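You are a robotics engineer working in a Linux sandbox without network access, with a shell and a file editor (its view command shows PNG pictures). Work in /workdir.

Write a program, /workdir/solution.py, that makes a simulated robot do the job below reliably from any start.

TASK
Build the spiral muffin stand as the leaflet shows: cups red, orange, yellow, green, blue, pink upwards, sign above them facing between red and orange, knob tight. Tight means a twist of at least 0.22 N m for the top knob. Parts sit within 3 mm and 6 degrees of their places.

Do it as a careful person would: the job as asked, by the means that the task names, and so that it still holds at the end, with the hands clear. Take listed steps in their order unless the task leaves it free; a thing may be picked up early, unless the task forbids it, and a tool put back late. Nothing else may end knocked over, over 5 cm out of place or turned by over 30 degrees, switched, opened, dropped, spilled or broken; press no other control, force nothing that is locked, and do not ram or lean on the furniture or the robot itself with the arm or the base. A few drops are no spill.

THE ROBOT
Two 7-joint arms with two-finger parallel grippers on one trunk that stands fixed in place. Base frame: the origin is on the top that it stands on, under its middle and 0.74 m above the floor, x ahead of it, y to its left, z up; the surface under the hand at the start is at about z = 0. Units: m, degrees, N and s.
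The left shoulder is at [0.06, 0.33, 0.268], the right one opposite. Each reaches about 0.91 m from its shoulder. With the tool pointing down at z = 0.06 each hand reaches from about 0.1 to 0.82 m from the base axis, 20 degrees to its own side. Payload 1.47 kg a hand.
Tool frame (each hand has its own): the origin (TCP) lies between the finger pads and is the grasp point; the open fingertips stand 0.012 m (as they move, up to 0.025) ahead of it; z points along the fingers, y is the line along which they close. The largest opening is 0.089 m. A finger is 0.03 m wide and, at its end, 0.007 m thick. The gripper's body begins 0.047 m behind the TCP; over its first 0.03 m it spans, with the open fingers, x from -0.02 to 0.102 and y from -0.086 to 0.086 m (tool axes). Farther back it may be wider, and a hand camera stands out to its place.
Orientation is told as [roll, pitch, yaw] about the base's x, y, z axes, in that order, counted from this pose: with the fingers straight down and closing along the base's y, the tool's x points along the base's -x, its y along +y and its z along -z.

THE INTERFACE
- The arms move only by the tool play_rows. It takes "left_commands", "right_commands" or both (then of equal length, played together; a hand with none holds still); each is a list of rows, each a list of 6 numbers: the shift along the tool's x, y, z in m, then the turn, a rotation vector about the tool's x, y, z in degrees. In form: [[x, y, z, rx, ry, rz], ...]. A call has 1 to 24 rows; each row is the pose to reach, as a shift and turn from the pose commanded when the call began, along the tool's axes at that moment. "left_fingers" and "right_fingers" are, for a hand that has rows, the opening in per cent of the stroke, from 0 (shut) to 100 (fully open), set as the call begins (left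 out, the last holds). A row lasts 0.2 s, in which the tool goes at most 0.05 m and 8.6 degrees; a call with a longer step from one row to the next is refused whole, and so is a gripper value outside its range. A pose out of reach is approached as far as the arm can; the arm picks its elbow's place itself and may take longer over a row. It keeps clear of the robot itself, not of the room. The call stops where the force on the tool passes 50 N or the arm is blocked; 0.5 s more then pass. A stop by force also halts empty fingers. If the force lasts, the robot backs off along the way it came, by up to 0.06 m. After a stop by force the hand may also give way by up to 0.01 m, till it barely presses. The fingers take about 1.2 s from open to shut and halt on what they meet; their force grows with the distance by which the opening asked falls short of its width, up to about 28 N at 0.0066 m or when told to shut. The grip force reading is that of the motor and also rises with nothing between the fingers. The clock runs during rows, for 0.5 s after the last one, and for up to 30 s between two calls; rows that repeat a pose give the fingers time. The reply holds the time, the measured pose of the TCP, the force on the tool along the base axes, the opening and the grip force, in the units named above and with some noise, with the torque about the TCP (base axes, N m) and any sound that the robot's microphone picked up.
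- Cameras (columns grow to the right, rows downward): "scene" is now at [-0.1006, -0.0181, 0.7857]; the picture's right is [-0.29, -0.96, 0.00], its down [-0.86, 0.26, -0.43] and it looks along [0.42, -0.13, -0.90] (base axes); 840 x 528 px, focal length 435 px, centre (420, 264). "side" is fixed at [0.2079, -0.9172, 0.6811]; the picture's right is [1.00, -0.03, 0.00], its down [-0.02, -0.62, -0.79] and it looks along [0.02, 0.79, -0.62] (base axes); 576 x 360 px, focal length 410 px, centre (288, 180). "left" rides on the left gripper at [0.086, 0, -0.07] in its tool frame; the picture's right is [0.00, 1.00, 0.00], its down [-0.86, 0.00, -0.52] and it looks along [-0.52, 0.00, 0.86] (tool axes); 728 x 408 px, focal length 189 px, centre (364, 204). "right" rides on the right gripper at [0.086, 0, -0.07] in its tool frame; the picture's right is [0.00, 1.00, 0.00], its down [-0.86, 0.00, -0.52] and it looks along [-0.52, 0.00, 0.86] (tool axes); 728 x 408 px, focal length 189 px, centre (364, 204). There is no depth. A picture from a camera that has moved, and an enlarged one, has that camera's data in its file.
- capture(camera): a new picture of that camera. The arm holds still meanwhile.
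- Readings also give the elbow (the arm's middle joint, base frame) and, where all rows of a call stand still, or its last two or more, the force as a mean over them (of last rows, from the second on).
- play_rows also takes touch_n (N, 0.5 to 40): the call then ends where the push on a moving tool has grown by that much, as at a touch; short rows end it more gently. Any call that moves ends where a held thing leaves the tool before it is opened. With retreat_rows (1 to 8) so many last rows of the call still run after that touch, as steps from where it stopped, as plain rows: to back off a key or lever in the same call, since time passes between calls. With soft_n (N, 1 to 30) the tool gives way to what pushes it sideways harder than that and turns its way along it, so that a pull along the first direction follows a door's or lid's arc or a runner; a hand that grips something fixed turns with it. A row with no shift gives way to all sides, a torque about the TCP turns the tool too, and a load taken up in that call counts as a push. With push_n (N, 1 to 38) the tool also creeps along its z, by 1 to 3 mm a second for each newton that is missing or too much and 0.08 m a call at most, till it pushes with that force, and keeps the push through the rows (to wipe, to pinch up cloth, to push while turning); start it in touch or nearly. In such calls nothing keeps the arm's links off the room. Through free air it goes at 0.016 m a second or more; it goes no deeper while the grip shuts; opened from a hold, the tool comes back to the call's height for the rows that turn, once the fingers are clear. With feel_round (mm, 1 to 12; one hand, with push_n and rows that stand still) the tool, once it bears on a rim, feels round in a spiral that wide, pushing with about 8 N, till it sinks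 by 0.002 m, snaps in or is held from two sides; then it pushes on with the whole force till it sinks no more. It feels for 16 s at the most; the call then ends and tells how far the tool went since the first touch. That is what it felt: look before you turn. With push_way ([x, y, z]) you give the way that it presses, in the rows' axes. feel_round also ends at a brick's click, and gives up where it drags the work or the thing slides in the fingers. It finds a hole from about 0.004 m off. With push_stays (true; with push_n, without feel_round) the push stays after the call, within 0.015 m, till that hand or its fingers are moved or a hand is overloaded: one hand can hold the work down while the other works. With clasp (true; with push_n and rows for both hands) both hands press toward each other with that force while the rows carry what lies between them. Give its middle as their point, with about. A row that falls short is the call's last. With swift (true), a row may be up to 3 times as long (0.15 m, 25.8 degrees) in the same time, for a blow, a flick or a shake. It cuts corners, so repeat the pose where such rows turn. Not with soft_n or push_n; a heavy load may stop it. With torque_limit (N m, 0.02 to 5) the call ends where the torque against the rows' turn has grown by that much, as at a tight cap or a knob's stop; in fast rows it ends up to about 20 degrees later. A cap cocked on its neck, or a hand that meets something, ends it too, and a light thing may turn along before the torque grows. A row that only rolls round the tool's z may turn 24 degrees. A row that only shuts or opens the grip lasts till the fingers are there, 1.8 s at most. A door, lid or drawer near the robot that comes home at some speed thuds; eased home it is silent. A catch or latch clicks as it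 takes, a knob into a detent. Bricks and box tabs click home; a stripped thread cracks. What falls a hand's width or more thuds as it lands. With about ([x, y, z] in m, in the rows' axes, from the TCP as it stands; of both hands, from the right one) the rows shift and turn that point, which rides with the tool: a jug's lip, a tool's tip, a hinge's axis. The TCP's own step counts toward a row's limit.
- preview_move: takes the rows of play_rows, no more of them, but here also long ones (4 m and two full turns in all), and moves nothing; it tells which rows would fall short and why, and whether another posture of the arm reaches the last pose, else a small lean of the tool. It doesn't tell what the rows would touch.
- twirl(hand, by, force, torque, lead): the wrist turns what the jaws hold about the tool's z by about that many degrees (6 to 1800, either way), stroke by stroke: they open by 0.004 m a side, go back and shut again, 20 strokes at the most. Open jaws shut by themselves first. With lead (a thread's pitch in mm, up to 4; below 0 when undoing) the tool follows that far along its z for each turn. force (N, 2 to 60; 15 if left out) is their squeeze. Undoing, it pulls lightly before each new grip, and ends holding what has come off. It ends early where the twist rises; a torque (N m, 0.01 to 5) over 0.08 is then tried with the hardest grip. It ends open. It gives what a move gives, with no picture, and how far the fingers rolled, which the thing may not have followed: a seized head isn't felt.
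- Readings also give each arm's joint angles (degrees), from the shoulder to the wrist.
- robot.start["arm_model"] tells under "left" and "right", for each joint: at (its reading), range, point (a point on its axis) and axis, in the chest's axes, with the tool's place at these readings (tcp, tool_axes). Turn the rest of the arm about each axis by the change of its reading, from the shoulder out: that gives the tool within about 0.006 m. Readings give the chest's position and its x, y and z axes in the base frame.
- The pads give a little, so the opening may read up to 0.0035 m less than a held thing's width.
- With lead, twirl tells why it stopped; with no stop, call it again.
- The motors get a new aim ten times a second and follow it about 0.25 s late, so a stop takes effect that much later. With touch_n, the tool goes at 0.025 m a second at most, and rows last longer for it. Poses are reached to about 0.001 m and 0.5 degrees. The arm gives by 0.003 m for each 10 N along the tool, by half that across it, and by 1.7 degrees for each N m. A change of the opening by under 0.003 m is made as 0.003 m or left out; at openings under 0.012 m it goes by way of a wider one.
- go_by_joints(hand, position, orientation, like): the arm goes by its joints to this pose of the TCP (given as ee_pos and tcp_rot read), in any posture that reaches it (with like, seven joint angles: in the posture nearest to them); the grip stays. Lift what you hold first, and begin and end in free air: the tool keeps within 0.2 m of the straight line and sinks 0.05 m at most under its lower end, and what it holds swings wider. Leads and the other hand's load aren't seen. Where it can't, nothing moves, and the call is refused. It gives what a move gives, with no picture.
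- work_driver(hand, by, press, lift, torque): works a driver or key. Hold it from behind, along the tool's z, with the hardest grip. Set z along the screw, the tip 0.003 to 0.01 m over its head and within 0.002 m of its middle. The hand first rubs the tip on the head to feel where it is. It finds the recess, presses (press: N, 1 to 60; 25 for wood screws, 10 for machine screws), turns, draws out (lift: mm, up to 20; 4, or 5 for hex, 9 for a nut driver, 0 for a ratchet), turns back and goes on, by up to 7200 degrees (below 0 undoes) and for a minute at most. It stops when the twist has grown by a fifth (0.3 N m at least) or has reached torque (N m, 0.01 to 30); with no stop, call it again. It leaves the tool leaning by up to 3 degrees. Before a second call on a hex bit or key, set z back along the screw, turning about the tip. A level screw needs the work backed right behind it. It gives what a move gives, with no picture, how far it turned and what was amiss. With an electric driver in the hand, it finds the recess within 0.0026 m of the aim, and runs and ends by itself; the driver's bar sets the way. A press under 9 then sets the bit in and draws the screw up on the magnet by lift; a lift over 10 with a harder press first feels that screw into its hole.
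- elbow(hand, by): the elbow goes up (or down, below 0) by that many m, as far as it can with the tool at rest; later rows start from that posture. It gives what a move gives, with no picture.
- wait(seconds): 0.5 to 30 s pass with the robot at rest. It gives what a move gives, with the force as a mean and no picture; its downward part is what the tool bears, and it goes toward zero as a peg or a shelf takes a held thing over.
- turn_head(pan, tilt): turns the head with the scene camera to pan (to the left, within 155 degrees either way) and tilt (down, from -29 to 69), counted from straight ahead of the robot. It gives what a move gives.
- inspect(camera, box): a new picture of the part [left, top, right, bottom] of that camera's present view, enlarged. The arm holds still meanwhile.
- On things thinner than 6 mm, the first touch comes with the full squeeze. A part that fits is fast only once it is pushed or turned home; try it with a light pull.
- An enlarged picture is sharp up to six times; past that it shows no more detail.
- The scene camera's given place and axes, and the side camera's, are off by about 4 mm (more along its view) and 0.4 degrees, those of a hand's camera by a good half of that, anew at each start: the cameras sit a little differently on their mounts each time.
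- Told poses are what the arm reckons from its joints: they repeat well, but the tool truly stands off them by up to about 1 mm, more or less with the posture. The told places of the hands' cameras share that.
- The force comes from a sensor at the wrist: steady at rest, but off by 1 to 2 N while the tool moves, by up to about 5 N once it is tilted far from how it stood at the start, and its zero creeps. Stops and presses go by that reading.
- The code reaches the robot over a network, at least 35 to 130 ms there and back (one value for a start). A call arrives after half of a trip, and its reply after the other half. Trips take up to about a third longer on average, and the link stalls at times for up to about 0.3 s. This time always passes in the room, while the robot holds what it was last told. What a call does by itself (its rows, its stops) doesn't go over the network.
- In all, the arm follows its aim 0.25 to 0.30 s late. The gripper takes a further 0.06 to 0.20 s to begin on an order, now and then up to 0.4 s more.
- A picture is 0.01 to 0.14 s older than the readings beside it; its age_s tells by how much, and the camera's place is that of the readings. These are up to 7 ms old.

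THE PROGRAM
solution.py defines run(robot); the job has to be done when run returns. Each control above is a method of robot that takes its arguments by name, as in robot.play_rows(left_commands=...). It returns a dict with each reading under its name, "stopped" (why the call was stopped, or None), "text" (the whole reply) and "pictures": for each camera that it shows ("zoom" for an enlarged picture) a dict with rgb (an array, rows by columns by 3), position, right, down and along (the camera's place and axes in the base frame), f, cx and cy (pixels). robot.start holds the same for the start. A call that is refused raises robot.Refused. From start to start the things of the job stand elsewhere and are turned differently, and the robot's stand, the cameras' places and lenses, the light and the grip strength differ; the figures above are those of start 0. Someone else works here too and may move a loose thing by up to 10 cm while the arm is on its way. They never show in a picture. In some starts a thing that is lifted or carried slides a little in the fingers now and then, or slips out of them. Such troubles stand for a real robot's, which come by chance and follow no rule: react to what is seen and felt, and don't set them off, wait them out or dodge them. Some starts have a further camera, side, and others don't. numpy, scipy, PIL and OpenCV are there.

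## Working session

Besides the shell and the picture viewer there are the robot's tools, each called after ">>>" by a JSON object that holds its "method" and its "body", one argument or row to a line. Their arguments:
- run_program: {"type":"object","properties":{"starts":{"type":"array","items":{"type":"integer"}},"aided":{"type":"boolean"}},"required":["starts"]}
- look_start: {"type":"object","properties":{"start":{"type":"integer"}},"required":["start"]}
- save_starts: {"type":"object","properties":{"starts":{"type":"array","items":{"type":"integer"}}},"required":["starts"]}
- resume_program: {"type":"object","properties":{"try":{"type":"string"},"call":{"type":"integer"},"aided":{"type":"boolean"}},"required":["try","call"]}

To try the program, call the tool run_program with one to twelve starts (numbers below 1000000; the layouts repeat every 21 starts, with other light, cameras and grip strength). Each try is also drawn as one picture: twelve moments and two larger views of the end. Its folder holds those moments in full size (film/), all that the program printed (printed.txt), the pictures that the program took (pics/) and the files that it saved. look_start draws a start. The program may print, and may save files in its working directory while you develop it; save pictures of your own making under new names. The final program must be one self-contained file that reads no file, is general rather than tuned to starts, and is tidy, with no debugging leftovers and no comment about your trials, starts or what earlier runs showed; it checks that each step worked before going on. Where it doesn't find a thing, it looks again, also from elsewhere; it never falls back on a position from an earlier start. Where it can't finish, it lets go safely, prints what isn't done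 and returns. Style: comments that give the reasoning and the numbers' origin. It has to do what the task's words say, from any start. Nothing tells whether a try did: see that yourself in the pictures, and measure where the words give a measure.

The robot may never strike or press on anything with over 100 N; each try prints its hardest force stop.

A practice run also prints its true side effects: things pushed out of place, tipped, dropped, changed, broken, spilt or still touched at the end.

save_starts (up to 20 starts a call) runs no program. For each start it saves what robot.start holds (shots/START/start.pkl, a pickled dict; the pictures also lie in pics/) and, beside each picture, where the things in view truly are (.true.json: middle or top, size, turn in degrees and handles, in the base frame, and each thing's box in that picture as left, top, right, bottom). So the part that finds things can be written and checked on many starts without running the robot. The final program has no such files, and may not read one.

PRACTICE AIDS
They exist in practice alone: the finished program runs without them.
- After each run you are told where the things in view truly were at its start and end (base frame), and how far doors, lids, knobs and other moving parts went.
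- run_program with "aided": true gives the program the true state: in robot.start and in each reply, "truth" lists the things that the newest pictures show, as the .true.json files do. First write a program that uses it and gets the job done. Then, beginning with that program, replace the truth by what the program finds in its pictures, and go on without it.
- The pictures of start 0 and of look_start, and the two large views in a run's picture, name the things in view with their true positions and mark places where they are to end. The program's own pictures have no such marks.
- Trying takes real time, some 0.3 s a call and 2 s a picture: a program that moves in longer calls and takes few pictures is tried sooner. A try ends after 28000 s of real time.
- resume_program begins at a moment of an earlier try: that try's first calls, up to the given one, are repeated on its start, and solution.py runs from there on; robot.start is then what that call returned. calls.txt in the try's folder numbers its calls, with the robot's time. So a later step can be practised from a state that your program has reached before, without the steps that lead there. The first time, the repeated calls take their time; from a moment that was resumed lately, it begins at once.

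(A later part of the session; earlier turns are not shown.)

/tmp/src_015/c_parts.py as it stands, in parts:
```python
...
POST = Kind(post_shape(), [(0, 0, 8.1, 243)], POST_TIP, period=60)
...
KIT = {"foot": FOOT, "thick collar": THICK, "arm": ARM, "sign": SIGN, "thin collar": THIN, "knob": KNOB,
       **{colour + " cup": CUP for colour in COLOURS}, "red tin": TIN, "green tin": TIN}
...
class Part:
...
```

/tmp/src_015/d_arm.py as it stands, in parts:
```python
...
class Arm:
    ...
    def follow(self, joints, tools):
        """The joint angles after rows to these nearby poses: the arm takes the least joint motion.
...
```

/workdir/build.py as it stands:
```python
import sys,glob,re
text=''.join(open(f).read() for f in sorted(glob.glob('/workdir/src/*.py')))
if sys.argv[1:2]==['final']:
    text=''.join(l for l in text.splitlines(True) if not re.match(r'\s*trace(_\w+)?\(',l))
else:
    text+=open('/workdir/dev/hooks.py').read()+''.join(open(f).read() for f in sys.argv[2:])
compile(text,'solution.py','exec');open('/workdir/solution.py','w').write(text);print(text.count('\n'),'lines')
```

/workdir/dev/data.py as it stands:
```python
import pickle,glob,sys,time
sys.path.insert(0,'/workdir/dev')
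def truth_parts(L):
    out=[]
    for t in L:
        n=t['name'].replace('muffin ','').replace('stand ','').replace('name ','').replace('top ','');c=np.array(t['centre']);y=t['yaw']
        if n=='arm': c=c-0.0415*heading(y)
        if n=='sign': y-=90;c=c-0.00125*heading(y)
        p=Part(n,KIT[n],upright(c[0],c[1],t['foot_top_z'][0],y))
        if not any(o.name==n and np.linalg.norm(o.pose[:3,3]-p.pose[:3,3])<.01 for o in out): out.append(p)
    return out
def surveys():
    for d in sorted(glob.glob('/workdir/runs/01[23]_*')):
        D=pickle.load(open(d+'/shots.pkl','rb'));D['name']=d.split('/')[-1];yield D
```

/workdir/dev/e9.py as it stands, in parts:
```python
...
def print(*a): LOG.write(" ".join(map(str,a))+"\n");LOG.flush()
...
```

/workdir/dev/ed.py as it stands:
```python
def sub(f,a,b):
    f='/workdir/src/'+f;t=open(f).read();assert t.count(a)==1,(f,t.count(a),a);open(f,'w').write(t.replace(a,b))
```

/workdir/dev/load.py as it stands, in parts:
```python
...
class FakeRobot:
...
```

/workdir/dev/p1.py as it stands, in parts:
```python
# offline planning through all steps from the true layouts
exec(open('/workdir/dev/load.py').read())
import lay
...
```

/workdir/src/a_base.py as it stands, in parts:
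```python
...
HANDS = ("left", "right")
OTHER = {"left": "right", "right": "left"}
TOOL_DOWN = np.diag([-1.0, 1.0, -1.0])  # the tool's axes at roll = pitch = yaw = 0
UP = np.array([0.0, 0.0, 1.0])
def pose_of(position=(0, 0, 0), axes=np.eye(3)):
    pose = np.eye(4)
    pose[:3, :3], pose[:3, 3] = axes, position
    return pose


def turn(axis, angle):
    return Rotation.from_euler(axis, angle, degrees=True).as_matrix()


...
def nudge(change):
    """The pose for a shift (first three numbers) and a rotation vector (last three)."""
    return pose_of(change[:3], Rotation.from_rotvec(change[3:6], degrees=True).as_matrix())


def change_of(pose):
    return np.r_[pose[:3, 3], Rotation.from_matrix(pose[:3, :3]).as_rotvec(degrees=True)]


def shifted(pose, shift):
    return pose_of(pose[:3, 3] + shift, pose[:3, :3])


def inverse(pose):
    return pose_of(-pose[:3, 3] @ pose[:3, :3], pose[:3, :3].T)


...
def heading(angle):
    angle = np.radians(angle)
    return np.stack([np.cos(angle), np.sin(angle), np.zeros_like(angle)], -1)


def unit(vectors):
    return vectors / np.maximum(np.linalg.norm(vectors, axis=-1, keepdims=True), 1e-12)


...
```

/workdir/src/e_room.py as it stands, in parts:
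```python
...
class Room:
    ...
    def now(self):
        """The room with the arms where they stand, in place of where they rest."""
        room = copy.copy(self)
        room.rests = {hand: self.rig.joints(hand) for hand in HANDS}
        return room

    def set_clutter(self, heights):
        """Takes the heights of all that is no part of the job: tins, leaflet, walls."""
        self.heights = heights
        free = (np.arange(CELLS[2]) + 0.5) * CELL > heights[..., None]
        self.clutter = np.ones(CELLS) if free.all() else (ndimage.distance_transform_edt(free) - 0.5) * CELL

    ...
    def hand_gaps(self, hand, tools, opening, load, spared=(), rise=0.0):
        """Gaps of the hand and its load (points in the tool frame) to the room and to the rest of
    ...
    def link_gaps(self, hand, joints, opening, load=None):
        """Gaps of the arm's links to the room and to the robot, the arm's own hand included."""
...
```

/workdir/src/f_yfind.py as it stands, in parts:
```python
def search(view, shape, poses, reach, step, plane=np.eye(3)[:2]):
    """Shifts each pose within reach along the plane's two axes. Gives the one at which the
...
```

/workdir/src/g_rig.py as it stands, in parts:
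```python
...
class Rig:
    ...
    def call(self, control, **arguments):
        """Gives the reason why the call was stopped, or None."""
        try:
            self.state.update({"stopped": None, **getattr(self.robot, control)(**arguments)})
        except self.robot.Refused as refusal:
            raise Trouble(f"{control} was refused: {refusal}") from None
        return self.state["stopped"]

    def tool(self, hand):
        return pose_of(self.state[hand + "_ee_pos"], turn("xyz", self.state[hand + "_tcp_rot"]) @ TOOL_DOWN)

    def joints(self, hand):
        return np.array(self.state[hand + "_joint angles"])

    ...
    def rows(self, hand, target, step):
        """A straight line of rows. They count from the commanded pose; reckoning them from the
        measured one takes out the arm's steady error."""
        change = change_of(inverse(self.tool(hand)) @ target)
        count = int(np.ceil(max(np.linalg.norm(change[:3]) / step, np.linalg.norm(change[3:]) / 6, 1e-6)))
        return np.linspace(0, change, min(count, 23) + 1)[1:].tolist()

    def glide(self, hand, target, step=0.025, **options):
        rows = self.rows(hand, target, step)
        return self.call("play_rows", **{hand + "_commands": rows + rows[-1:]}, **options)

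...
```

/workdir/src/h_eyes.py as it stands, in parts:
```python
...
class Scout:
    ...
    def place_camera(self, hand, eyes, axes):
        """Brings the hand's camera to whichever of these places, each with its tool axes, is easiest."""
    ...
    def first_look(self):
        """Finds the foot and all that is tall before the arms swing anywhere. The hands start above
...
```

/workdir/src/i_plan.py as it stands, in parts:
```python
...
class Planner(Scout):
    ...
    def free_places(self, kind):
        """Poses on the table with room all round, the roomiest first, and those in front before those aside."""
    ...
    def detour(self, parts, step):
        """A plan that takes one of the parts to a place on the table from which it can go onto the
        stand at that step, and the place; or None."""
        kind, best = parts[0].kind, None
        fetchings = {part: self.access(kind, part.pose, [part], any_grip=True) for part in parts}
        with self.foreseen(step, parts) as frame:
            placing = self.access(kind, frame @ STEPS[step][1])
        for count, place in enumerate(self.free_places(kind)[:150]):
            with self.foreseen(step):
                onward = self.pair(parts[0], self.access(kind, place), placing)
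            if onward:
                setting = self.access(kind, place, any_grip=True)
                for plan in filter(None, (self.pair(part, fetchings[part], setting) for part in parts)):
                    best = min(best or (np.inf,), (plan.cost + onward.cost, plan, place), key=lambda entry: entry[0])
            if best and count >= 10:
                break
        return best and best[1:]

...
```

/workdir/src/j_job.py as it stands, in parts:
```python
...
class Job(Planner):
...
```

```bash
cd /workdir; pkill -f p1.py; cat /tmp/p1.txt; sed -i 's/^V=len.*/V=len(sys.argv)>2\n_d=Planner.detour\ndef dd(self,parts,step):\n    t=time.time();r=_d(self,parts,step)\n    if V or not r: print("  detour",self.done,step,[(p.name,p.pose[:2,3].round(3),np.isfinite(self.access(p.kind,p.pose,[p],True)[0]).sum(1)) for p in parts],r and r[1][:2,3],"%.0fs"%(time.time()-t),flush=True)\n    return r\nPlanner.detour=dd/' dev/p1.py; python - <<'E'
exec(open('/workdir/dev/ed.py').read())
sub('i_plan.py',"""        for count, place in enumerate(self.free_places(kind)[:150]):""","""        if not np.isfinite(max(placing[0].min(), min(costs.min() for costs, _ in fetchings.values()))):
            return None
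        for count, place in enumerate(self.free_places(kind)[:150]):""")
E
python build.py dev; (timeout 900 python dev/p1.py "[3,5,7,9]" v > /tmp/p0.txt 2>&1 &  timeout 900 python dev/p1.py "range(11,20,2)" > /tmp/p1.txt 2>&1 &) ; sleep 1
```

```text
5 thickR1 armR1 armL1 armR2 armR2 armL2 armR2 redL1 orangL2 yelloR1 greenL2 blueR3 pinkR1 signR2 thinL1 [knobL1] knobR1 61s
1757 lines
```

>>> {"method": "run_program", "body": {
  "starts": [18,5,9,0],
  "aided": true
}}

```text
start 18: the program ran to its end; ended at 541 s after 361 calls; force stops 0; side effects: none; picture: runs/017_start18/film.png
truly, at the start (base frame, m): stand foot middle [0.29, 0.0, 0.122], turned -90.0 degrees; thick collar middle [0.129, -0.071, 0.009], turned 46.0 degrees; stand arm middle [0.127, 0.217, 0.013], turned 48.0 degrees; red muffin cup middle [0.314, -0.347, 0.014], turned -93.0 degrees; stand arm middle [0.238, 0.173, 0.013], turned 71.0 degrees; orange muffin cup middle [0.413, 0.309, 0.014], turned 91.0 degrees; stand arm middle [0.344, 0.167, 0.013], turned 110.0 degrees; yellow muffin cup middle [0.485, -0.271, 0.014], turned -80.0 degrees; stand arm middle [0.101, 0.028, 0.013], turned 76.0 degrees; green muffin cup middle [0.196, 0.32, 0.014], turned -93.0 degrees; stand arm middle [0.471, -0.052, 0.013], turned -179.0 degrees; blue muffin cup middle [0.159, -0.232, 0.014], turned -96.0 degrees; stand arm middle [0.249, -0.167, 0.013], turned -77.0 degrees; pink muffin cup middle [0.327, 0.334, 0.014], turned -84.0 degrees; name sign middle [0.409, -0.177, 0.013], turned -86.0 degrees; thin collar middle [0.17, 0.032, 0.004], turned -159.0 degrees
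truly, at the end (base frame, m): stand foot middle [0.29, 0.0, 0.122], turned -90.0 degrees; thick collar middle [0.29, 0.0, 0.031], turned 91.0 degrees; stand arm middle [0.254, 0.02, 0.13], turned 150.0 degrees; red muffin cup middle [0.314, -0.347, 0.014], turned -93.0 degrees; stand arm middle [0.29, 0.041, 0.104], turned 90.0 degrees; orange muffin cup middle [0.413, 0.309, 0.014], turned 91.0 degrees; stand arm middle [0.326, 0.021, 0.079], turned 30.0 degrees; yellow muffin cup middle [0.485, -0.271, 0.014], turned -80.0 degrees; stand arm middle [0.101, 0.028, 0.013], turned 76.0 degrees; green muffin cup middle [0.196, 0.32, 0.014], turned -93.0 degrees; stand arm middle [0.326, -0.021, 0.053], turned -30.0 degrees; blue muffin cup middle [0.159, -0.234, 0.014], turned -95.0 degrees; stand arm middle [0.254, -0.021, 0.156], turned -150.0 degrees; pink muffin cup middle [0.327, 0.334, 0.014], turned -84.0 degrees; name sign middle [0.409, -0.177, 0.013], turned -86.0 degrees; thin collar middle [0.17, 0.032, 0.004], turned -159.0 degrees
Gave up: no hand can take the arm to its place. Not done: arm, red cup, orange cup, yellow cup, green cup, blue cup, pink cup, sign, thin collar, knob.

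start 5: the program ran to its end; ended at 783 s after 494 calls; force stops 0; side effects: none; picture: runs/017_start5/film.png
truly, at the start (base frame, m): stand foot middle [0.261, -0.014, 0.122], turned -93.0 degrees; thick collar middle [0.052, 0.131, 0.009], turned -134.0 degrees; stand arm middle [0.039, 0.233, 0.013], turned -179.0 degrees; red muffin cup middle [0.195, -0.189, 0.014], turned -123.0 degrees; stand arm middle [0.146, 0.157, 0.013], turned 75.0 degrees; orange muffin cup middle [0.421, 0.346, 0.014], turned 179.0 degrees; stand arm middle [0.338, 0.181, 0.013], turned 108.0 degrees; yellow muffin cup middle [0.496, -0.167, 0.014], turned 156.0 degrees; stand arm middle [0.536, -0.047, 0.013], turned 73.0 degrees; green muffin cup middle [0.233, 0.313, 0.014], turned -89.0 degrees; stand arm middle [0.121, -0.187, 0.013], turned 88.0 degrees; blue muffin cup middle [0.183, -0.296, 0.014], turned -96.0 degrees; stand arm middle [0.425, 0.048, 0.013], turned -34.0 degrees; pink muffin cup middle [0.33, 0.288, 0.014], turned -101.0 degrees; name sign middle [0.365, -0.165, 0.013], turned -101.0 degrees; thin collar middle [0.44, 0.224, 0.004], turned -101.0 degrees
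truly, at the end (base frame, m): stand foot middle [0.261, -0.014, 0.122], turned -93.0 degrees; thick collar middle [0.261, -0.013, 0.031], turned -94.0 degrees; stand arm middle [0.039, 0.233, 0.013], turned -179.0 degrees; red muffin cup middle [0.195, -0.189, 0.014], turned -123.0 degrees; stand arm middle [0.297, 0.005, 0.079], turned 27.0 degrees; orange muffin cup middle [0.421, 0.346, 0.014], turned 179.0 degrees; stand arm middle [0.263, 0.028, 0.104], turned 87.0 degrees; yellow muffin cup middle [0.496, -0.167, 0.014], turned 156.0 degrees; stand arm middle [0.226, 0.009, 0.13], turned 147.0 degrees; green muffin cup middle [0.233, 0.313, 0.014], turned -89.0 degrees; stand arm middle [0.223, -0.032, 0.156], turned -153.0 degrees; blue muffin cup middle [0.183, -0.296, 0.014], turned -96.0 degrees; stand arm middle [0.295, -0.036, 0.053], turned -33.0 degrees; pink muffin cup middle [0.33, 0.288, 0.014], turned -101.0 degrees; name sign middle [0.365, -0.165, 0.013], turned -101.0 degrees; thin collar middle [0.44, 0.224, 0.004], turned -101.0 degrees
Gave up: the fingers did not close on the arm. Not done: arm, red cup, orange cup, yellow cup, green cup, blue cup, pink cup, sign, thin collar, knob.

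start 9: the program ran to its end; ended at 1213 s after 745 calls; force stops 0; side effects: none; picture: runs/017_start9/film.png
truly, at the start (base frame, m): stand foot middle [0.285, -0.198, 0.122], turned -92.0 degrees; thick collar middle [0.32, 0.168, 0.009], turned 0.0 degrees; stand arm middle [0.207, -0.026, 0.013], turned 87.0 degrees; red muffin cup middle [0.308, -0.545, 0.014], turned -58.0 degrees; stand arm middle [0.08, 0.184, 0.013], turned -174.0 degrees; orange muffin cup middle [0.459, 0.05, 0.014], turned 62.0 degrees; stand arm middle [0.347, -0.042, 0.013], turned -138.0 degrees; yellow muffin cup middle [0.277, -0.4, 0.014], turned -98.0 degrees; stand arm middle [0.107, -0.066, 0.013], turned 107.0 degrees; green muffin cup middle [0.205, 0.087, 0.014], turned -66.0 degrees; stand arm middle [0.132, -0.191, 0.013], turned 135.0 degrees; blue muffin cup middle [0.129, -0.481, 0.014], turned -79.0 degrees; stand arm middle [0.158, -0.403, 0.013], turned 170.0 degrees; pink muffin cup middle [0.337, 0.06, 0.014], turned -90.0 degrees; name sign middle [0.46, -0.394, 0.013], turned -49.0 degrees; thin collar middle [0.462, -0.072, 0.004], turned -22.0 degrees
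truly, at the end (base frame, m): stand foot middle [0.285, -0.199, 0.122], turned -93.0 degrees; thick collar middle [0.285, -0.199, 0.031], turned 147.0 degrees; stand arm middle [0.321, -0.18, 0.079], turned 28.0 degrees; red muffin cup middle [0.356, -0.244, 0.061], turned -139.0 degrees; stand arm middle [0.25, -0.177, 0.13], turned 148.0 degrees; orange muffin cup middle [0.36, -0.159, 0.087], turned -70.0 degrees; stand arm middle [0.32, -0.221, 0.053], turned -33.0 degrees; yellow muffin cup middle [0.288, -0.114, 0.113], turned 5.0 degrees; stand arm middle [0.283, -0.24, 0.182], turned -93.0 degrees; green muffin cup middle [0.213, -0.153, 0.138], turned -46.0 degrees; stand arm middle [0.286, -0.157, 0.105], turned 87.0 degrees; blue muffin cup middle [0.209, -0.237, 0.164], turned -29.0 degrees; stand arm middle [0.248, -0.218, 0.156], turned -153.0 degrees; pink muffin cup middle [0.28, -0.283, 0.19], turned -135.0 degrees; name sign middle [0.287, -0.199, 0.208], turned 87.0 degrees; thin collar middle [0.285, -0.198, 0.225], turned -33.0 degrees
The muffin stand is built.

start 0: the program ran to its end; ended at 1227 s after 753 calls; force stops 0; side effects: none; picture: runs/017_start0/film.png
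truly, at the start (base frame, m): stand foot middle [0.276, -0.091, 0.122], turned -3.0 degrees; thick collar middle [0.065, -0.074, 0.009], turned -3.0 degrees; stand arm middle [0.418, 0.254, 0.013], turned 44.0 degrees; red muffin cup middle [0.216, -0.301, 0.014], turned -96.0 degrees; stand arm middle [0.141, 0.1, 0.013], turned 32.0 degrees; orange muffin cup middle [0.439, 0.074, 0.014], turned -65.0 degrees; stand arm middle [0.319, 0.068, 0.013], turned 173.0 degrees; yellow muffin cup middle [0.492, -0.334, 0.014], turned -85.0 degrees; stand arm middle [0.12, -0.455, 0.013], turned -148.0 degrees; green muffin cup middle [0.138, 0.212, 0.014], turned -113.0 degrees; stand arm middle [0.471, -0.162, 0.013], turned 110.0 degrees; blue muffin cup middle [0.238, -0.415, 0.014], turned -82.0 degrees; stand arm middle [0.309, -0.276, 0.013], turned -111.0 degrees; pink muffin cup middle [0.257, 0.162, 0.014], turned -94.0 degrees; name sign middle [0.386, -0.287, 0.013], turned -104.0 degrees; thin collar middle [0.25, 0.259, 0.004], turned 16.0 degrees
truly, at the end (base frame, m): stand foot middle [0.275, -0.091, 0.122], turned -3.0 degrees; thick collar middle [0.275, -0.09, 0.031], turned 57.0 degrees; stand arm middle [0.234, -0.089, 0.13], turned 177.0 degrees; red muffin cup middle [0.36, -0.095, 0.061], turned -108.0 degrees; stand arm middle [0.298, -0.056, 0.079], turned 57.0 degrees; orange muffin cup middle [0.321, -0.02, 0.087], turned -103.0 degrees; stand arm middle [0.256, -0.054, 0.105], turned 117.0 degrees; yellow muffin cup middle [0.236, -0.015, 0.113], turned 20.0 degrees; stand arm middle [0.295, -0.128, 0.182], turned -63.0 degrees; green muffin cup middle [0.191, -0.087, 0.138], turned 120.0 degrees; stand arm middle [0.317, -0.093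, 0.053], turned -3.0 degrees; blue muffin cup middle [0.23, -0.162, 0.164], turned 34.0 degrees; stand arm middle [0.253, -0.126, 0.156], turned -123.0 degrees; pink muffin cup middle [0.314, -0.166, 0.19], turned -157.0 degrees; name sign middle [0.277, -0.09, 0.208], turned 117.0 degrees; thin collar middle [0.276, -0.09, 0.225], turned -4.0 degrees
The muffin stand is built.
```

```bash
cd /workdir; cat /tmp/p0.txt /tmp/p1.txt | grep -v spiral | cut -c1-330; grep -h -e TROUBLE -e watch -e STOP -e SOUND -e END -e twirl -e knob runs/017_start{9,0}/log.txt | cut -c1-330; echo; grep -e TROUBLE -e gripped -e PLAN -e watch -e STOP runs/017_start5/log.txt | cut -c1-170 | tail -24
```

```text
  detour 0 14 [('thin collar', array([0.144, 0.194]), array([0, 0]))] None 0s
  detour 1 14 [('thin collar', array([0.144, 0.194]), array([0, 0]))] None 0s
  detour 2 14 [('thin collar', array([0.144, 0.194]), array([0, 0]))] None 0s
  detour 3 14 [('thin collar', array([0.144, 0.194]), array([0, 0]))] None 1s
  detour 4 14 [('thin collar', array([0.144, 0.194]), array([0, 0]))] None 1s
  detour 5 14 [('thin collar', array([0.144, 0.194]), array([0, 0]))] None 0s
  detour 6 6 [('arm', array([0.449, 0.159]), array([15, 15]))] [ 0.48 -0.04] 11s
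  detour 6 14 [('thin collar', array([0.144, 0.194]), array([0, 0]))] None 0s
  detour 7 14 [('thin collar', array([0.144, 0.194]), array([0, 0]))] None 0s
  detour 8 14 [('thin collar', array([0.144, 0.194]), array([0, 0]))] None 0s
  detour 9 14 [('thin collar', array([0.144, 0.194]), array([0, 0]))] None 1s
  detour 10 14 [('thin collar', array([0.144, 0.194]), array([0, 0]))] None 0s
  detour 11 14 [('thin collar', array([0.144, 0.194]), array([0, 0]))] None 1s
  detour 12 14 [('thin collar', array([0.144, 0.194]), array([0, 0]))] None 1s
  detour 13 14 [('thin collar', array([0.144, 0.194]), array([0, 0]))] None 0s
  detour 14 14 [('thin collar', array([0.144, 0.194]), array([0, 0]))] None 0s
3 thickR1 armR2 armL2 armL2 armR2 armL2 [armR1] armR1 redL1 orangL2 yelloL1 greenL2 blueL2 pinkL2 signL1 !! no hand can take the thin collar to its place 75s
  detour 15 15 [('knob', array([ 0.285, -0.162]), array([9, 8]))] [ 0.52 -0.04] 6s
5 thickR2 armL1 armR1 armR2 armR2 armL2 armR2 redL2 orangL2 yelloR1 greenR2 blueR3 pinkR1 signL2 thinR1 [knobL1] knobR1 130s
7 thickL2 armR2 armL2 armL2 armL2 armL2 armL3 redL1 orangL2 yelloL1 greenL2 blueL2 pinkL1 signR1 thinL2 knobR2 121s
9 thickL2 armR3 armR2 armR2 armR1 armR2 armR3 redR2 orangR2 yelloR1 greenR1 blueR2 pinkR1 signR1 thinR2 knobR2 96s
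11 thickL1 armR1 armL2 armR1 armL2 armR2 armR3 redL2 orangR1 yelloR2 greenR2 blueL2 pinkR1 signR2 thinR2 [knobR1] knobR1 70s
13 thickR3 armR2 armL2 armR2 armL2 armL2 armL3 redL2 orangR1 yelloR1 greenR2 blueL1 pinkR1 signL2 thinL2 knobL2 116s
15 thickL2 armL2 armR2 armL2 armR2 armR2 armL2 redL1 orangL2 yelloL1 greenL2 blueL2 pinkL1 signL1 thinL2 knobR2 115s
17 thickL2 armR2 armR2 armR2 armL2 armR2 armL3 redL1 orangR2 yelloR1 greenR2 blueL2 pinkR1 signR2 [thinR1] thinR1 knobL2 105s
19 thickR2 armR1 armR2 armL2 armR2 armR2 armR3 redR2 orangR1 yelloR1 greenR1 blueL2 pinkR1 signL2 thinL1 knobL2 73s
 178.9 #122 TROUBLE the arm is not where it was seen
 376.2 #241    watch 0 0 [0 0]
 677.0 #465    watch 0.4994 0.576 [-0.006 -0.003]
 684.5 #470    watch 0.5023 0.5918 [-0.006 -0.003]
1010.2 #715 PLAN knob right 1.642 <445.6 -254.3 0.0 y0.0 l0.0> grasp [0 0 -1]
1016.9 #721 locate knob <445.8 -255.2 0.0 y-56.0 l0.0> 0.5225 0.6902 moved [0.83 -0.31 0.00 mm 0.00 0.00 4.00] 
1020.5 #723 locate knob <445.4 -255.3 0.0 y-52.0 l0.0> 0.5351 0.6999 moved [-0.15 -0.36 0.00 mm 0.00 0.00 4.00] 
1034.0 #733 in hand knob [-0.35 -0.64 0.80 mm -0.00 0.12 0.00] 0.5683 0.0337 
1034.0 #733 line up knob [-0.27 0.01 -1.57 mm 0.00 0.00 0.45] 0.8511 0.8011
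1037.6 #736 knob touches <286.7 -197.7 243.3 y-31.3 l0.3>
1103.9 #737 twirl None [0.285 -0.1988 0.2784] 0508
1168.0 #738 twirl None [0.2848 -0.1986 0.2747] .0488
1205.3 #739    STOP twirl the twist at the wrist rose to the torque asked for
1205.3 #739 twirl the twist at the wrist rose to the torque asked for [0.2847 -0.1987 0.2739] , 31.1, 144.5, 24.4, 85.4, 122.8]
1207.8 #742 seat knob [-0.15 0.12 0.43 mm 0.00 -0.23 0.00] 0.5714 
1213.0 #745 END real 1550 s
1213.0 #745 watch here min/med 0 0.5493 gain max 0.08948
 101.5 #69    watch 0 0 [0 0]
 111.1 #76    watch 0 0 [0 0]
 598.5 #418    watch 0.5594 0.6137 [0.001 0.006]
 609.8 #425    watch 0.5587 0.6111 [0.001 0.006]
 612.8 #428    watch 0.5501 0.6036 [0.001 0.006]
1010.2 #714 PLAN knob left 2.373 <397.6 -192.9 0.0 y0.0 l0.0> grasp [0 0 -1]
1025.2 #725 locate knob <397.3 -192.6 0.0 y-15.0 l0.0> 0.5657 0.6482 moved [-0.35 0.20 0.00 mm 0.00 0.00 0.00] 
1028.9 #727 locate knob <397.3 -192.6 0.0 y-19.0 l0.0> 0.6066 0.3945 moved [0.02 0.05 0.00 mm 0.00 0.00 -4.00] 
1044.5 #739 in hand knob [0.06 -0.22 -0.04 mm 0.00 0.18 -0.00] 0.7204 0.034 
1044.5 #739 line up knob [0.93 1.22 -1.10 mm 0.00 0.00 -0.17] 0.7611 0.7282
1048.3 #742 knob touches <276.0 -91.8 243.1 y-4.0 l0.2>
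1113.2 #743 twirl None [0.2751 -0.091 0.278] : 0.0461
1176.8 #744 twirl None [0.2749 -0.0913 0.2759] h: 0.0461
1215.0 #745    STOP twirl the twist at the wrist rose to the torque asked for
1215.0 #745 twirl the twist at the wrist rose to the torque asked for [0.2744 -0.0915 0.2761] 0.1, 0.0, 55.2, 0.0, 144.9, 0.1]
1217.5 #748 seat knob [0.16 0.07 -0.61 mm -0.00 0.28 0.00] 0.4353 
1226.6 #753 END real 1501 s
1226.6 #753 watch here min/med 0 0.5805 gain max 0.05426

 360.1 #213 PLAN arm right 1.369 <134.7 116.1 0.0 y75.6 l0.0> grasp [-0.3078 0.5332 -0.788]
 391.4 #229 gripped 0.0299 28.3 [1 1.6 -0.5] off [-0.91 0.00 0.05 mm -0.00 0.10 -0.26]
 431.5 #259 PLAN arm right 1.559 <349.5 141.5 0.0 y107.8 l0.0> grasp [-0.2106 -0.5785 -0.788]
 450.1 #269 gripped 0.0296 27.7 [0.1 -1.8 -0.1] off [0.65 -0.20 0.73 mm 0.16 0.20 -0.06]
 488.8 #300 PLAN arm right 1.568 <525.1 -86.9 0.0 y73.5 l0.0> grasp [0 0.6157 -0.788]
 508.6 #311 gripped 0.0299 27.9 [0.1 0.8 0.4] off [-0.46 -0.65 -0.05 mm -0.13 0.00 -0.04]
 547.0 #342 PLAN arm right 2.19 <121.8 -228.3 0.0 y88.5 l0.0> grasp [-0.4716 0.3957 -0.788]
 562.2 #352 gripped 0.0296 28 [0.8 1.7 -1.5] off [0.02 -0.24 -0.17 mm 0.08 0.30 -0.15]
 599.5 #383 PLAN arm right 2.225 <80.7 234.1 0.0 y-179.2 l0.0> grasp [0.5332 -0.3078 -0.788]
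 612.1 #392 gripped 0 21.1 [0 1.1 0] off [-41.45 -0.58 -52.54 mm 0.19 0.00 0.11]
 612.1 #392 TROUBLE the fingers did not close on the arm
 632.2 #407 PLAN arm right 2.195 <80.1 233.2 0.0 y-179.1 l0.0> grasp [0.5332 -0.3078 -0.788]
 654.1 #416 gripped 0 20.9 [-0.1 0.8 0] off [-41.54 0.62 -51.96 mm 0.22 0.10 0.28]
 654.1 #416 TROUBLE the fingers did not close on the arm
 674.5 #431 PLAN arm right 2.21 <80.4 233.7 0.0 y-179.2 l0.0> grasp [0.5332 -0.3078 -0.788]
 695.7 #440 gripped 0 20.8 [0.2 0.4 -0.3] off [-40.89 0.29 -51.84 mm 0.31 0.00 0.14]
 695.7 #440 TROUBLE the fingers did not close on the arm
 714.4 #455 PLAN arm right 2.225 <79.9 233.8 0.0 y-179.2 l0.0> grasp [0.5332 -0.3078 -0.788]
 734.2 #464 gripped 0 20.8 [0.5 1 -0.2] off [-41.01 0.72 -50.98 mm 0.32 -0.00 0.54]
 734.2 #464 TROUBLE the fingers did not close on the arm
 752.4 #479 PLAN arm right 2.218 <80.1 233.7 0.0 y-179.2 l0.0> grasp [0.5332 -0.3078 -0.788]
 774.6 #488 gripped 0 21.9 [0.2 1 0] off [-41.80 -0.49 -52.01 mm 0.23 -0.10 0.17]
 774.6 #488 TROUBLE the fingers did not close on the arm
 783.4 #494 watch here min/med 0 0.5557 gain max 0.03055
```

View /workdir/runs/017_start0/film.png

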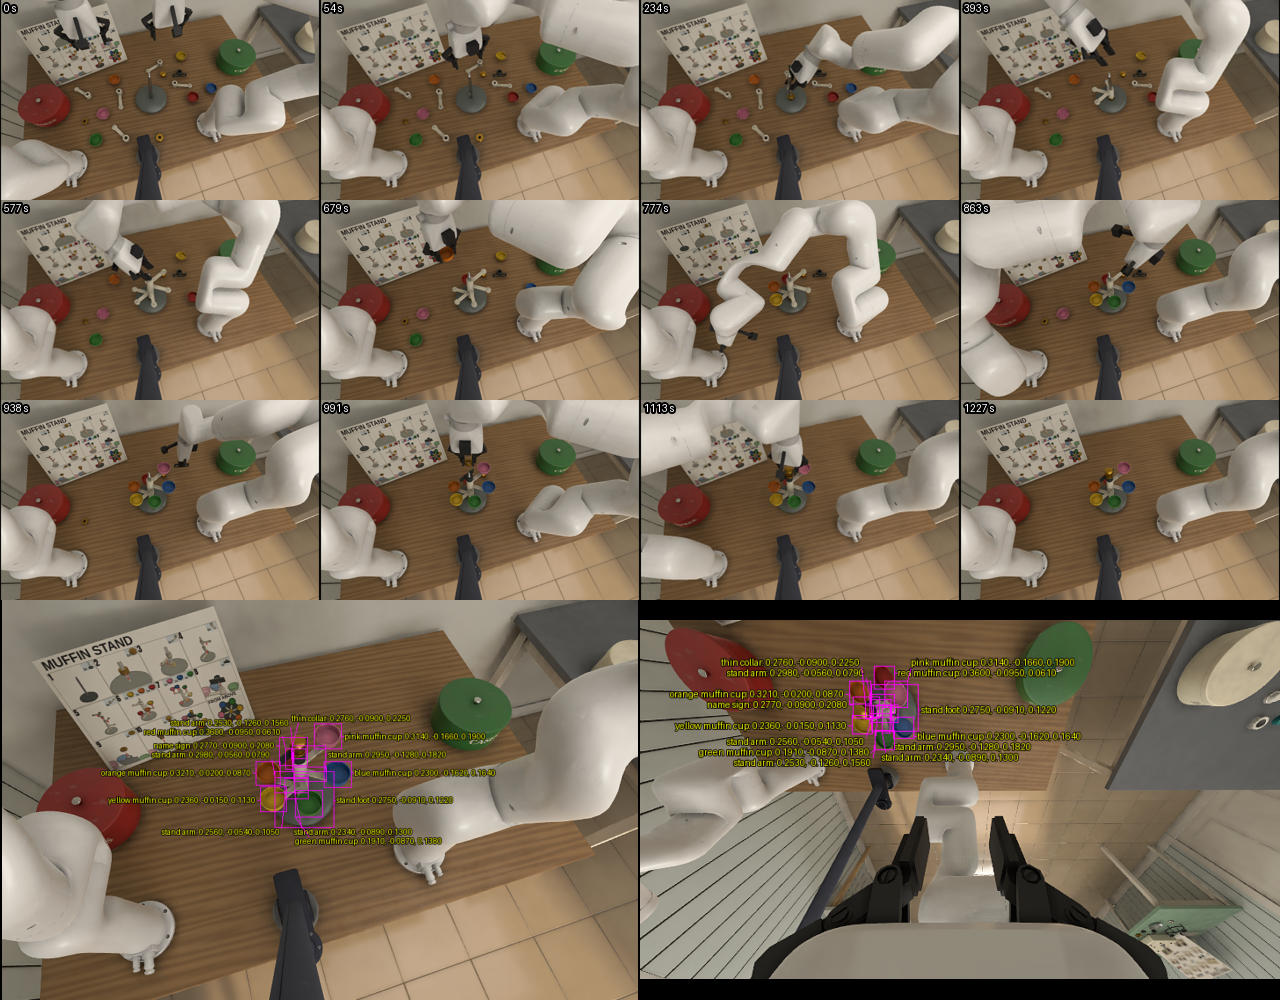

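```bash
cd /workdir; sed -n 384,393p runs/017_start5/calls.txt; grep -A8 "#383 PLAN" runs/017_start5/log.txt | cut -c1-260; cat > dev/x1.py <<'E'
def run(robot):
    rig=Rig(robot);room=Room(rig);h='right';T=rig.tool(h);print(rig.joints('right'),rig.joints('left'),T[:3,3])
    G=shifted(T,-0.09*UP)
    rig.call('preview_move',right_commands=rig.rows(h,G,0.01));print(rig.state['text'][:900])
    rig.glide(h,G,0.01);print(rig.state['text'][:700]);q=rig.joints(h)
    room=room.now();print(q,room.hand_gaps(h,rig.tool(h)[None],.046,None),room.link_gaps(h,q[None],.046))
    rig.call('capture',camera='scene');rig.call('capture',camera='side')
E
python build.py dev dev/x1.py
```

```text
384 605.0 s go_by_joints
385 607.5 s go_by_joints
386 607.6 s capture
387 607.9 s inspect
388 609.8 s play_rows
389 609.8 s inspect
390 610.8 s play_rows
391 612.1 s play_rows
392 613.7 s play_rows
393 614.9 s play_rows
 599.5 #383 PLAN arm right 2.225 <80.7 234.1 0.0 y-179.2 l0.0> grasp [0.5332 -0.3078 -0.788]
 602.8 #384 route right [[43, -29, 31, 130, -24, 73, -89], [65, 20, 12, 115, 49, 45, 70]]
 607.5 #388 locate arm <82.1 233.5 0.0 y-178.9 l0.0> 0.8474 0.7699 moved [-1.42 0.60 0.00 mm 0.00 0.00 0.27] TRUE(-1.6 0.3 0.0 y-0.1)
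 609.8 #390 locate arm <82.1 233.4 0.0 y-178.9 l0.0> 0.7398 0.6817 moved [0.00 0.13 0.00 mm 0.00 0.00 0.04] TRUE(-1.6 0.4 0.0 y-0.1)
 612.1 #392 gripped 0 21.1 [0 1.1 0] off [-41.45 -0.58 -52.54 mm 0.19 0.00 0.11]
 612.1 #392 TROUBLE the fingers did not close on the arm
 614.9 #394 route right [[64, 20, 13, 115, 48, 45, 70], [49, 18, 9, 93, 42, 74, 81], [0, -20, 0, 55, 0, 145, 0]]
 618.4 #396    swing off right [36 8 6 83 30 94 59] [40 8 2 83 31 94 58]
 621.3 #398 route left [[-86, -20, -2, 55, -1, 145, 2], [15, -66, 6, 131, 6, 100, 0]]
1764 lines
```

>>> {"method": "resume_program", "body": {
  "try": "017_start5",
  "call": 387,
  "aided": true
}}

```text
start 5: the program crashed; ended at 603 s after 0 calls; force stops 0; side effects: none; picture: runs/018_start5/film.png
truly, at the start (base frame, m): stand foot middle [0.261, -0.014, 0.122], turned -93.0 degrees; thick collar middle [0.052, 0.131, 0.009], turned -134.0 degrees; stand arm middle [0.039, 0.233, 0.013], turned -179.0 degrees; red muffin cup middle [0.195, -0.189, 0.014], turned -123.0 degrees; stand arm middle [0.146, 0.157, 0.013], turned 75.0 degrees; orange muffin cup middle [0.421, 0.346, 0.014], turned 179.0 degrees; stand arm middle [0.338, 0.181, 0.013], turned 108.0 degrees; yellow muffin cup middle [0.496, -0.167, 0.014], turned 156.0 degrees; stand arm middle [0.536, -0.047, 0.013], turned 73.0 degrees; green muffin cup middle [0.233, 0.313, 0.014], turned -89.0 degrees; stand arm middle [0.121, -0.187, 0.013], turned 88.0 degrees; blue muffin cup middle [0.183, -0.296, 0.014], turned -96.0 degrees; stand arm middle [0.425, 0.048, 0.013], turned -34.0 degrees; pink muffin cup middle [0.33, 0.288, 0.014], turned -101.0 degrees; name sign middle [0.365, -0.165, 0.013], turned -101.0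 degrees; thin collar middle [0.44, 0.224, 0.004], turned -101.0 degrees
truly, at the end (base frame, m): stand foot middle [0.261, -0.013, 0.122], turned -93.0 degrees; thick collar middle [0.261, -0.013, 0.031], turned -93.0 degrees; stand arm middle [0.039, 0.233, 0.013], turned -179.0 degrees; red muffin cup middle [0.195, -0.189, 0.014], turned -123.0 degrees; stand arm middle [0.297, 0.006, 0.079], turned 28.0 degrees; orange muffin cup middle [0.421, 0.346, 0.014], turned 179.0 degrees; stand arm middle [0.263, 0.028, 0.104], turned 87.0 degrees; yellow muffin cup middle [0.496, -0.167, 0.014], turned 156.0 degrees; stand arm middle [0.226, 0.009, 0.13], turned 147.0 degrees; green muffin cup middle [0.233, 0.313, 0.014], turned -89.0 degrees; stand arm middle [0.224, -0.032, 0.156], turned -153.0 degrees; blue muffin cup middle [0.183, -0.296, 0.014], turned -96.0 degrees; stand arm middle [0.295, -0.036, 0.053], turned -33.0 degrees; pink muffin cup middle [0.33, 0.288, 0.014], turned -101.0 degrees; name sign middle [0.365, -0.165, 0.013], turned -101.0 degrees; thin collar middle [0.44, 0.224, 0.004], turned -101.0 degrees
Traceback (most recent call last):
  File "solution.py", line 1759, in run
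    rig=Rig(robot);room=Room(rig);h='right';T=rig.tool(h);print(rig.joints('right'),rig.joints('left'),T[:3,3])
  File "solution.py", line 944, in __init__
    self.eyes = {hand: inverse(self.tool(hand)) @ self.lenses[hand].told for hand in HANDS}
                                                  ~~~~~~~~~~~^^^^^^
KeyError: 'left'
```

```bash
cd /workdir; cat >> dev/hooks.py <<'E'
_next_move = Planner.next_move
def _saved_move(self):
    r = self.rig
    pickle.dump(dict(parts=[(p.name, p.pose, self.stand.index(p) if p in self.stand else -1) for p in self.room.parts], mounts=r.mounts, rests=self.room.rests, away=self.away,
                     heights=self.room.heights, state={k: v for k, v in r.state.items() if k != "pictures"}, calibrated=self.calibrated), open("state%03d.pkl" % _S["calls"], "wb"))
    if not _S.get("saved"): _S["saved"] = 1; pickle.dump(dict(r.robot.start), open("start.pkl", "wb"))
    return _next_move(self)
Planner.next_move = _saved_move
def restore(robot, folder, call, cls=None):
    class Wrapped:
        start = pickle.load(open(folder + "/start.pkl", "rb"))
        def __getattr__(s, k): return getattr(robot, k)
    D = pickle.load(open(folder + "/state%03d.pkl" % call, "rb")); J = (cls or Job)(Wrapped()); K = {**KIT, "post": POST}
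    J.rig.state.update(D["state"]); J.rig.mounts = D["mounts"]; J.room.rests = D["rests"]; J.away = D["away"]; J.calibrated = D["calibrated"]; J.room.set_clutter(D["heights"])
    J.room.parts = [Part(n, K[n], p) for n, p, i in D["parts"]]; J.stand = [p for i, p in sorted((d[2], p) for d, p in zip(D["parts"], J.room.parts) if d[2] >= 0)]
    return J
E
cat > dev/x1.py <<'E'
def run(robot):
    now=dict(robot.start);robot.start=pickle.load(open('/workdir/shots/5/start.pkl','rb'))
    rig=Rig(robot);rig.state.update(now);room=Room(rig);h='right';T=rig.tool(h);print(rig.joints('right'),rig.joints('left'),T[:3,3])
    G=shifted(T,-0.09*UP)
    rig.call('preview_move',right_commands=rig.rows(h,G,0.01));print(rig.state['text'][:900])
    rig.glide(h,G,0.01);print(rig.state['text'][:500]);q=rig.joints(h)
    room=room.now();print(q,room.hand_gaps(h,rig.tool(h)[None],.046,None),room.link_gaps(h,q[None],.046))
    rig.call('capture',camera='scene');rig.call('capture',camera='side')
E
python build.py dev dev/x1.py
```

```text
1781 lines
```

>>> {"method": "resume_program", "body": {
  "try": "017_start5",
  "call": 387
}}

```text
start 5: the program ran to its end; ended at 605 s after 4 calls; force stops 0; side effects: none; picture: runs/019_start5/film.png
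truly, at the start (base frame, m): stand foot middle [0.261, -0.014, 0.122], turned -93.0 degrees; thick collar middle [0.052, 0.131, 0.009], turned -134.0 degrees; stand arm middle [0.039, 0.233, 0.013], turned -179.0 degrees; red muffin cup middle [0.195, -0.189, 0.014], turned -123.0 degrees; stand arm middle [0.146, 0.157, 0.013], turned 75.0 degrees; orange muffin cup middle [0.421, 0.346, 0.014], turned 179.0 degrees; stand arm middle [0.338, 0.181, 0.013], turned 108.0 degrees; yellow muffin cup middle [0.496, -0.167, 0.014], turned 156.0 degrees; stand arm middle [0.536, -0.047, 0.013], turned 73.0 degrees; green muffin cup middle [0.233, 0.313, 0.014], turned -89.0 degrees; stand arm middle [0.121, -0.187, 0.013], turned 88.0 degrees; blue muffin cup middle [0.183, -0.296, 0.014], turned -96.0 degrees; stand arm middle [0.425, 0.048, 0.013], turned -34.0 degrees; pink muffin cup middle [0.33, 0.288, 0.014], turned -101.0 degrees; name sign middle [0.365, -0.165, 0.013], turned -101.0 degrees; thin collar middle [0.44, 0.224, 0.004], turned -101.0 degrees
truly, at the end (base frame, m): stand foot middle [0.261, -0.013, 0.122], turned -93.0 degrees; thick collar middle [0.261, -0.013, 0.031], turned -93.0 degrees; stand arm middle [0.039, 0.233, 0.013], turned -179.0 degrees; red muffin cup middle [0.195, -0.189, 0.014], turned -123.0 degrees; stand arm middle [0.297, 0.006, 0.079], turned 28.0 degrees; orange muffin cup middle [0.421, 0.346, 0.014], turned 179.0 degrees; stand arm middle [0.263, 0.028, 0.104], turned 87.0 degrees; yellow muffin cup middle [0.496, -0.167, 0.014], turned 156.0 degrees; stand arm middle [0.226, 0.009, 0.13], turned 147.0 degrees; green muffin cup middle [0.233, 0.313, 0.014], turned -89.0 degrees; stand arm middle [0.224, -0.032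, 0.156], turned -153.0 degrees; blue muffin cup middle [0.183, -0.296, 0.014], turned -96.0 degrees; stand arm middle [0.295, -0.036, 0.053], turned -33.0 degrees; pink muffin cup middle [0.33, 0.288, 0.014], turned -101.0 degrees; name sign middle [0.365, -0.165, 0.013], turned -101.0 degrees; thin collar middle [0.44, 0.224, 0.004], turned -101.0 degrees
[ 64.3  20.6  13.  114.8  48.4  45.3  70.2] [-85.7 -20.3  -1.6  55.5  -1.  144.7   2. ] [0.0889 0.2297 0.128 ]
right hand would fall short: row 3, 4, 5, 6, 7, 8, 9 (row 3: the arm would meet the robot's body; short by 0.008 m and 0.0 degrees; no clear posture reaches the last pose from here)
time: 604.8
left_ee_pos: [0.0606, 0.4884, 0.6388]
left_tcp_rot: [0.0, 0.1, -90.0]
left_wrist_force: [-1.1, 0.2, -0.2]
left_wrist_torque: [-0.06, -0.16, 0.0]
left_width: 0.0461
left_grasp_force: 0.0
left_joint angles: [-85.7, -20.3, -1.6, 55.5, -1.0, 144.7, 2.0]
left_elbow: [0.055, 0.2781, 0.5609]
right_ee_pos: [0.0889, 0.2298, 0.1056]
right_tcp_rot: [0.1, -38.2, 150.8]
right_wrist_force: [0.4, 0.5, 0.1]
right_wrist_torque: [-0.05, 0.06, 0.05]
right_width: 0.0464
right_grasp_force: 0.0
right_join
[ 64.1  23.1  13.5 115.1  49.7  43.1  67.7] (array([0.04]), array([0.02025233])) (array([0.04]), array([0.04]))
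```

```bash
cd /workdir; cat > dev/x2.py <<'E'
import re
def run(robot):
    J=Job(robot);J.first_look();rig=J.rig;R=np.random.default_rng(1);out=[]
    for h in HANDS:
        s=1 if h=='left' else -1
        J.place_camera(h,[np.array([0.3,0.12*s,0.5])],[TOOL_DOWN]);T=rig.tool(h);q0=rig.joints(h)
        for k in range(450):
            c=np.array([(0.06,0.33*s,0),(0.06,-0.33*s,0),(0,0,0),(0,0,0)][k%4]);a=R.uniform(-100,100)
            if k%4==1: a=s*R.uniform(0,100)
            z=R.choice([0.03,0.03,0.03,0.08,0.15,0.25]);tilt=R.choice([0,0,20,38]);az=R.uniform(-150,150)
            ax=turn('z',az)@turn('y',-tilt)@TOOL_DOWN;d=heading(a)
            P=[pose_of(c+0.27*d+0.35*UP,TOOL_DOWN),pose_of(c+0.27*d+0.35*UP,ax),pose_of(c+0.27*d+z*UP,ax)]+[pose_of(c+(0.27-0.012*i)*d+z*UP,ax) for i in range(1,21)]
            try: rig.call('preview_move',**{h+'_commands':[change_of(inverse(T)@p).tolist() for p in P]})
            except Trouble as e: print(e);continue
            out.append(dict(h=h,T=T,q0=q0,qo=rig.joints(OTHER[h]),P=P,kind=k%4,text=rig.state['text'].split('\ntime')[0]))
    pickle.dump(out,open('prev.pkl','wb'))
E
python build.py dev dev/x2.py
```

```text
1789 lines
```

>>> {"method": "run_program", "body": {
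  "starts": [5],
  "aided": true
}}

```text
start 5: the program ran to its end; ended at 70 s after 918 calls; force stops 0; side effects: none; picture: runs/020_start5/film.png
truly, at the start (base frame, m): stand foot middle [0.261, -0.014, 0.122], turned -93.0 degrees; thick collar middle [0.052, 0.131, 0.009], turned -134.0 degrees; stand arm middle [0.039, 0.233, 0.013], turned -179.0 degrees; red muffin cup middle [0.195, -0.189, 0.014], turned -123.0 degrees; stand arm middle [0.146, 0.157, 0.013], turned 75.0 degrees; orange muffin cup middle [0.421, 0.346, 0.014], turned 179.0 degrees; stand arm middle [0.338, 0.181, 0.013], turned 108.0 degrees; yellow muffin cup middle [0.496, -0.167, 0.014], turned 156.0 degrees; stand arm middle [0.536, -0.047, 0.013], turned 73.0 degrees; green muffin cup middle [0.233, 0.313, 0.014], turned -89.0 degrees; stand arm middle [0.121, -0.187, 0.013], turned 88.0 degrees; blue muffin cup middle [0.183, -0.296, 0.014], turned -96.0 degrees; stand arm middle [0.425, 0.048, 0.013], turned -34.0 degrees; pink muffin cup middle [0.33, 0.288, 0.014], turned -101.0 degrees; name sign middle [0.365, -0.165, 0.013], turned -101.0 degrees; thin collar middle [0.44, 0.224, 0.004], turned -101.0 degrees
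truly, at the end (base frame, m): stand foot middle [0.261, -0.014, 0.122], turned -93.0 degrees; thick collar middle [0.052, 0.131, 0.009], turned -134.0 degrees; stand arm middle [0.039, 0.233, 0.013], turned -179.0 degrees; red muffin cup middle [0.195, -0.189, 0.014], turned -123.0 degrees; stand arm middle [0.146, 0.157, 0.013], turned 75.0 degrees; orange muffin cup middle [0.421, 0.346, 0.014], turned 179.0 degrees; stand arm middle [0.338, 0.181, 0.013], turned 108.0 degrees; yellow muffin cup middle [0.496, -0.167, 0.014], turned 156.0 degrees; stand arm middle [0.536, -0.047, 0.013], turned 73.0 degrees; green muffin cup middle [0.233, 0.313, 0.014], turned -89.0 degrees; stand arm middle [0.121, -0.187, 0.013], turned 88.0 degrees; blue muffin cup middle [0.183, -0.296, 0.014], turned -96.0 degrees; stand arm middle [0.425, 0.048, 0.013], turned -34.0 degrees; pink muffin cup middle [0.33, 0.288, 0.014], turned -101.0 degrees; name sign middle [0.365, -0.165, 0.013], turned -101.0 degrees; thin collar middle [0.44, 0.224, 0.004], turned -101.0 degrees
```

```bash
cd /workdir; cat > dev/a2.py <<'E'
exec(open('/workdir/dev/load.py').read())
import re,collections
O=pickle.load(open('/workdir/runs/020_start5/prev.pkl','rb'));D=pickle.load(open('/workdir/shots/5/start.pkl','rb'));rig=Rig(FakeRobot(D));room=Room(rig)
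C=collections.Counter();S=[]
for o in O:
    m=re.search(r'\(row (\d+): (.*?); short by ([\d.]+) m and ([\d.]+) deg',o['text'])
    if not m: C[o['text'][:60]]+=1;continue
    r,why,d,ang=int(m[1]),m[2],float(m[3]),float(m[4]);C[(re.sub(r'\d','N',why),r>3)]+=1
    if r>3:
        P=o['P'];T=shifted(P[r-1],d*unit((P[r-2]-P[r-1])[:3,3]));arm=rig.arms[o['h']];q=o['q0'][None];prev=o['T']
        for p in P[:r-1]+[T]:
            ch=change_of(inverse(prev)@p);n=int(max(np.linalg.norm(ch[:3])/.03,np.linalg.norm(ch[3:])/8))+1
            for f in np.arange(1,n+1)/n: q=arm.follow(q,(prev@nudge(ch*f))[None])
            prev=p
        S.append(dict(h=o['h'],T=T,q=q[0],qo=o['qo'],why=why,kind=o['kind'],d=d,ang=ang))
for k,v in C.most_common(): print(v,k)
pickle.dump(S,open('/tmp/stops.pkl','wb'))
for kind in range(3):
  for why in set(s['why'] for s in S if 'meet' in s['why']):
    rows=[]
    for s in S:
        if min(s['kind'],2)==kind and s['why']==why and s['q'][0]<360:
            room.rests[OTHER[s['h']]]=s['qo'];hg=room.hand_gaps(s['h'],s['T'][None],.089,None)[1][0];lg=room.link_gaps(s['h'],s['q'][None],.089)[1][0]
            rows.append((s['T'][2,3],hg*1e3,lg*1e3))
    if rows:
        rows=np.array(rows);print(kind,why)
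        for z in (.03,.08,.15,.25):
            r=rows[abs(rows[:,0]-z)<.005]
            if len(r): print('  z',z,len(r),'hand',np.percentile(r[:,1],[0,10,50,90,100]).round(),'min',np.percentile(r[:,1:].min(1),[0,10,50,90,100]).round())
E
python dev/a2.py
```

```text
297 ("the arm would meet the robot's body", True)
169 ("the arm would meet the robot's body", False)
133 ('the arm would meet the other arm', False)
100 ('the arm would meet the other arm', True)
85 ('joint N, N at its end (N is at the shoulder)', False)
35 ('the arm is stretched', False)
26 ('joint N, N at its end (N is at the shoulder)', True)
25 ('joint N at its end (N is at the shoulder)', False)
14 ('joint N at its end (N is at the shoulder)', True)
11 every row is in reach
5 ('joint N, N, N at its end (N is at the shoulder)', False)
0 the arm would meet the robot's body
  z 0.03 41 hand [14. 21. 40. 40. 40.] min [-59.  13.  33.  40.  40.]
  z 0.08 5 hand [40. 40. 40. 40. 40.] min [17. 18. 20. 33. 36.]
  z 0.15 18 hand [ 5. 40. 40. 40. 40.] min [-30.   9.  18.  21.  31.]
  z 0.25 31 hand [40. 40. 40. 40. 40.] min [ 1. 11. 19. 25. 30.]
1 the arm would meet the robot's body
  z 0.03 21 hand [14. 15. 20. 25. 27.] min [-19.   1.  15.  23.  25.]
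  z 0.08 7 hand [ 1.  1. 16. 20. 23.] min [ 1.  1. 16. 20. 23.]
1 the arm would meet the other arm
  z 0.03 37 hand [-5. -0. 16. 30. 40.] min [-14. -10.  -1.  10.  22.]
  z 0.08 10 hand [-12.  -5.   5.  32.  40.] min [-12.  -9.   1.  18.  29.]
  z 0.15 24 hand [-16. -12.   1.  18.  40.] min [-16. -12.  -1.  17.  22.]
  z 0.25 27 hand [-10.  -8.   2.  21.  31.] min [-10.  -8.   2.  21.  31.]
2 the arm would meet the robot's body
  z 0.03 83 hand [-40. -34. -26. -15.  -1.] min [-40. -34. -26. -15.  -1.]
  z 0.08 31 hand [-42. -34. -24. -18.   0.] min [-42. -34. -24. -18.   0.]
  z 0.15 26 hand [-12. -10.  -3.   5.  24.] min [-12. -10.  -3.   4.  15.]
  z 0.25 29 hand [-11.  -6.   1.   8.  18.] min [-11.  -7.   1.   5.   8.]
2 the arm would meet the other arm
  z 0.08 1 hand [1. 1. 1. 1. 1.] min [-3. -3. -3. -3. -3.]
```

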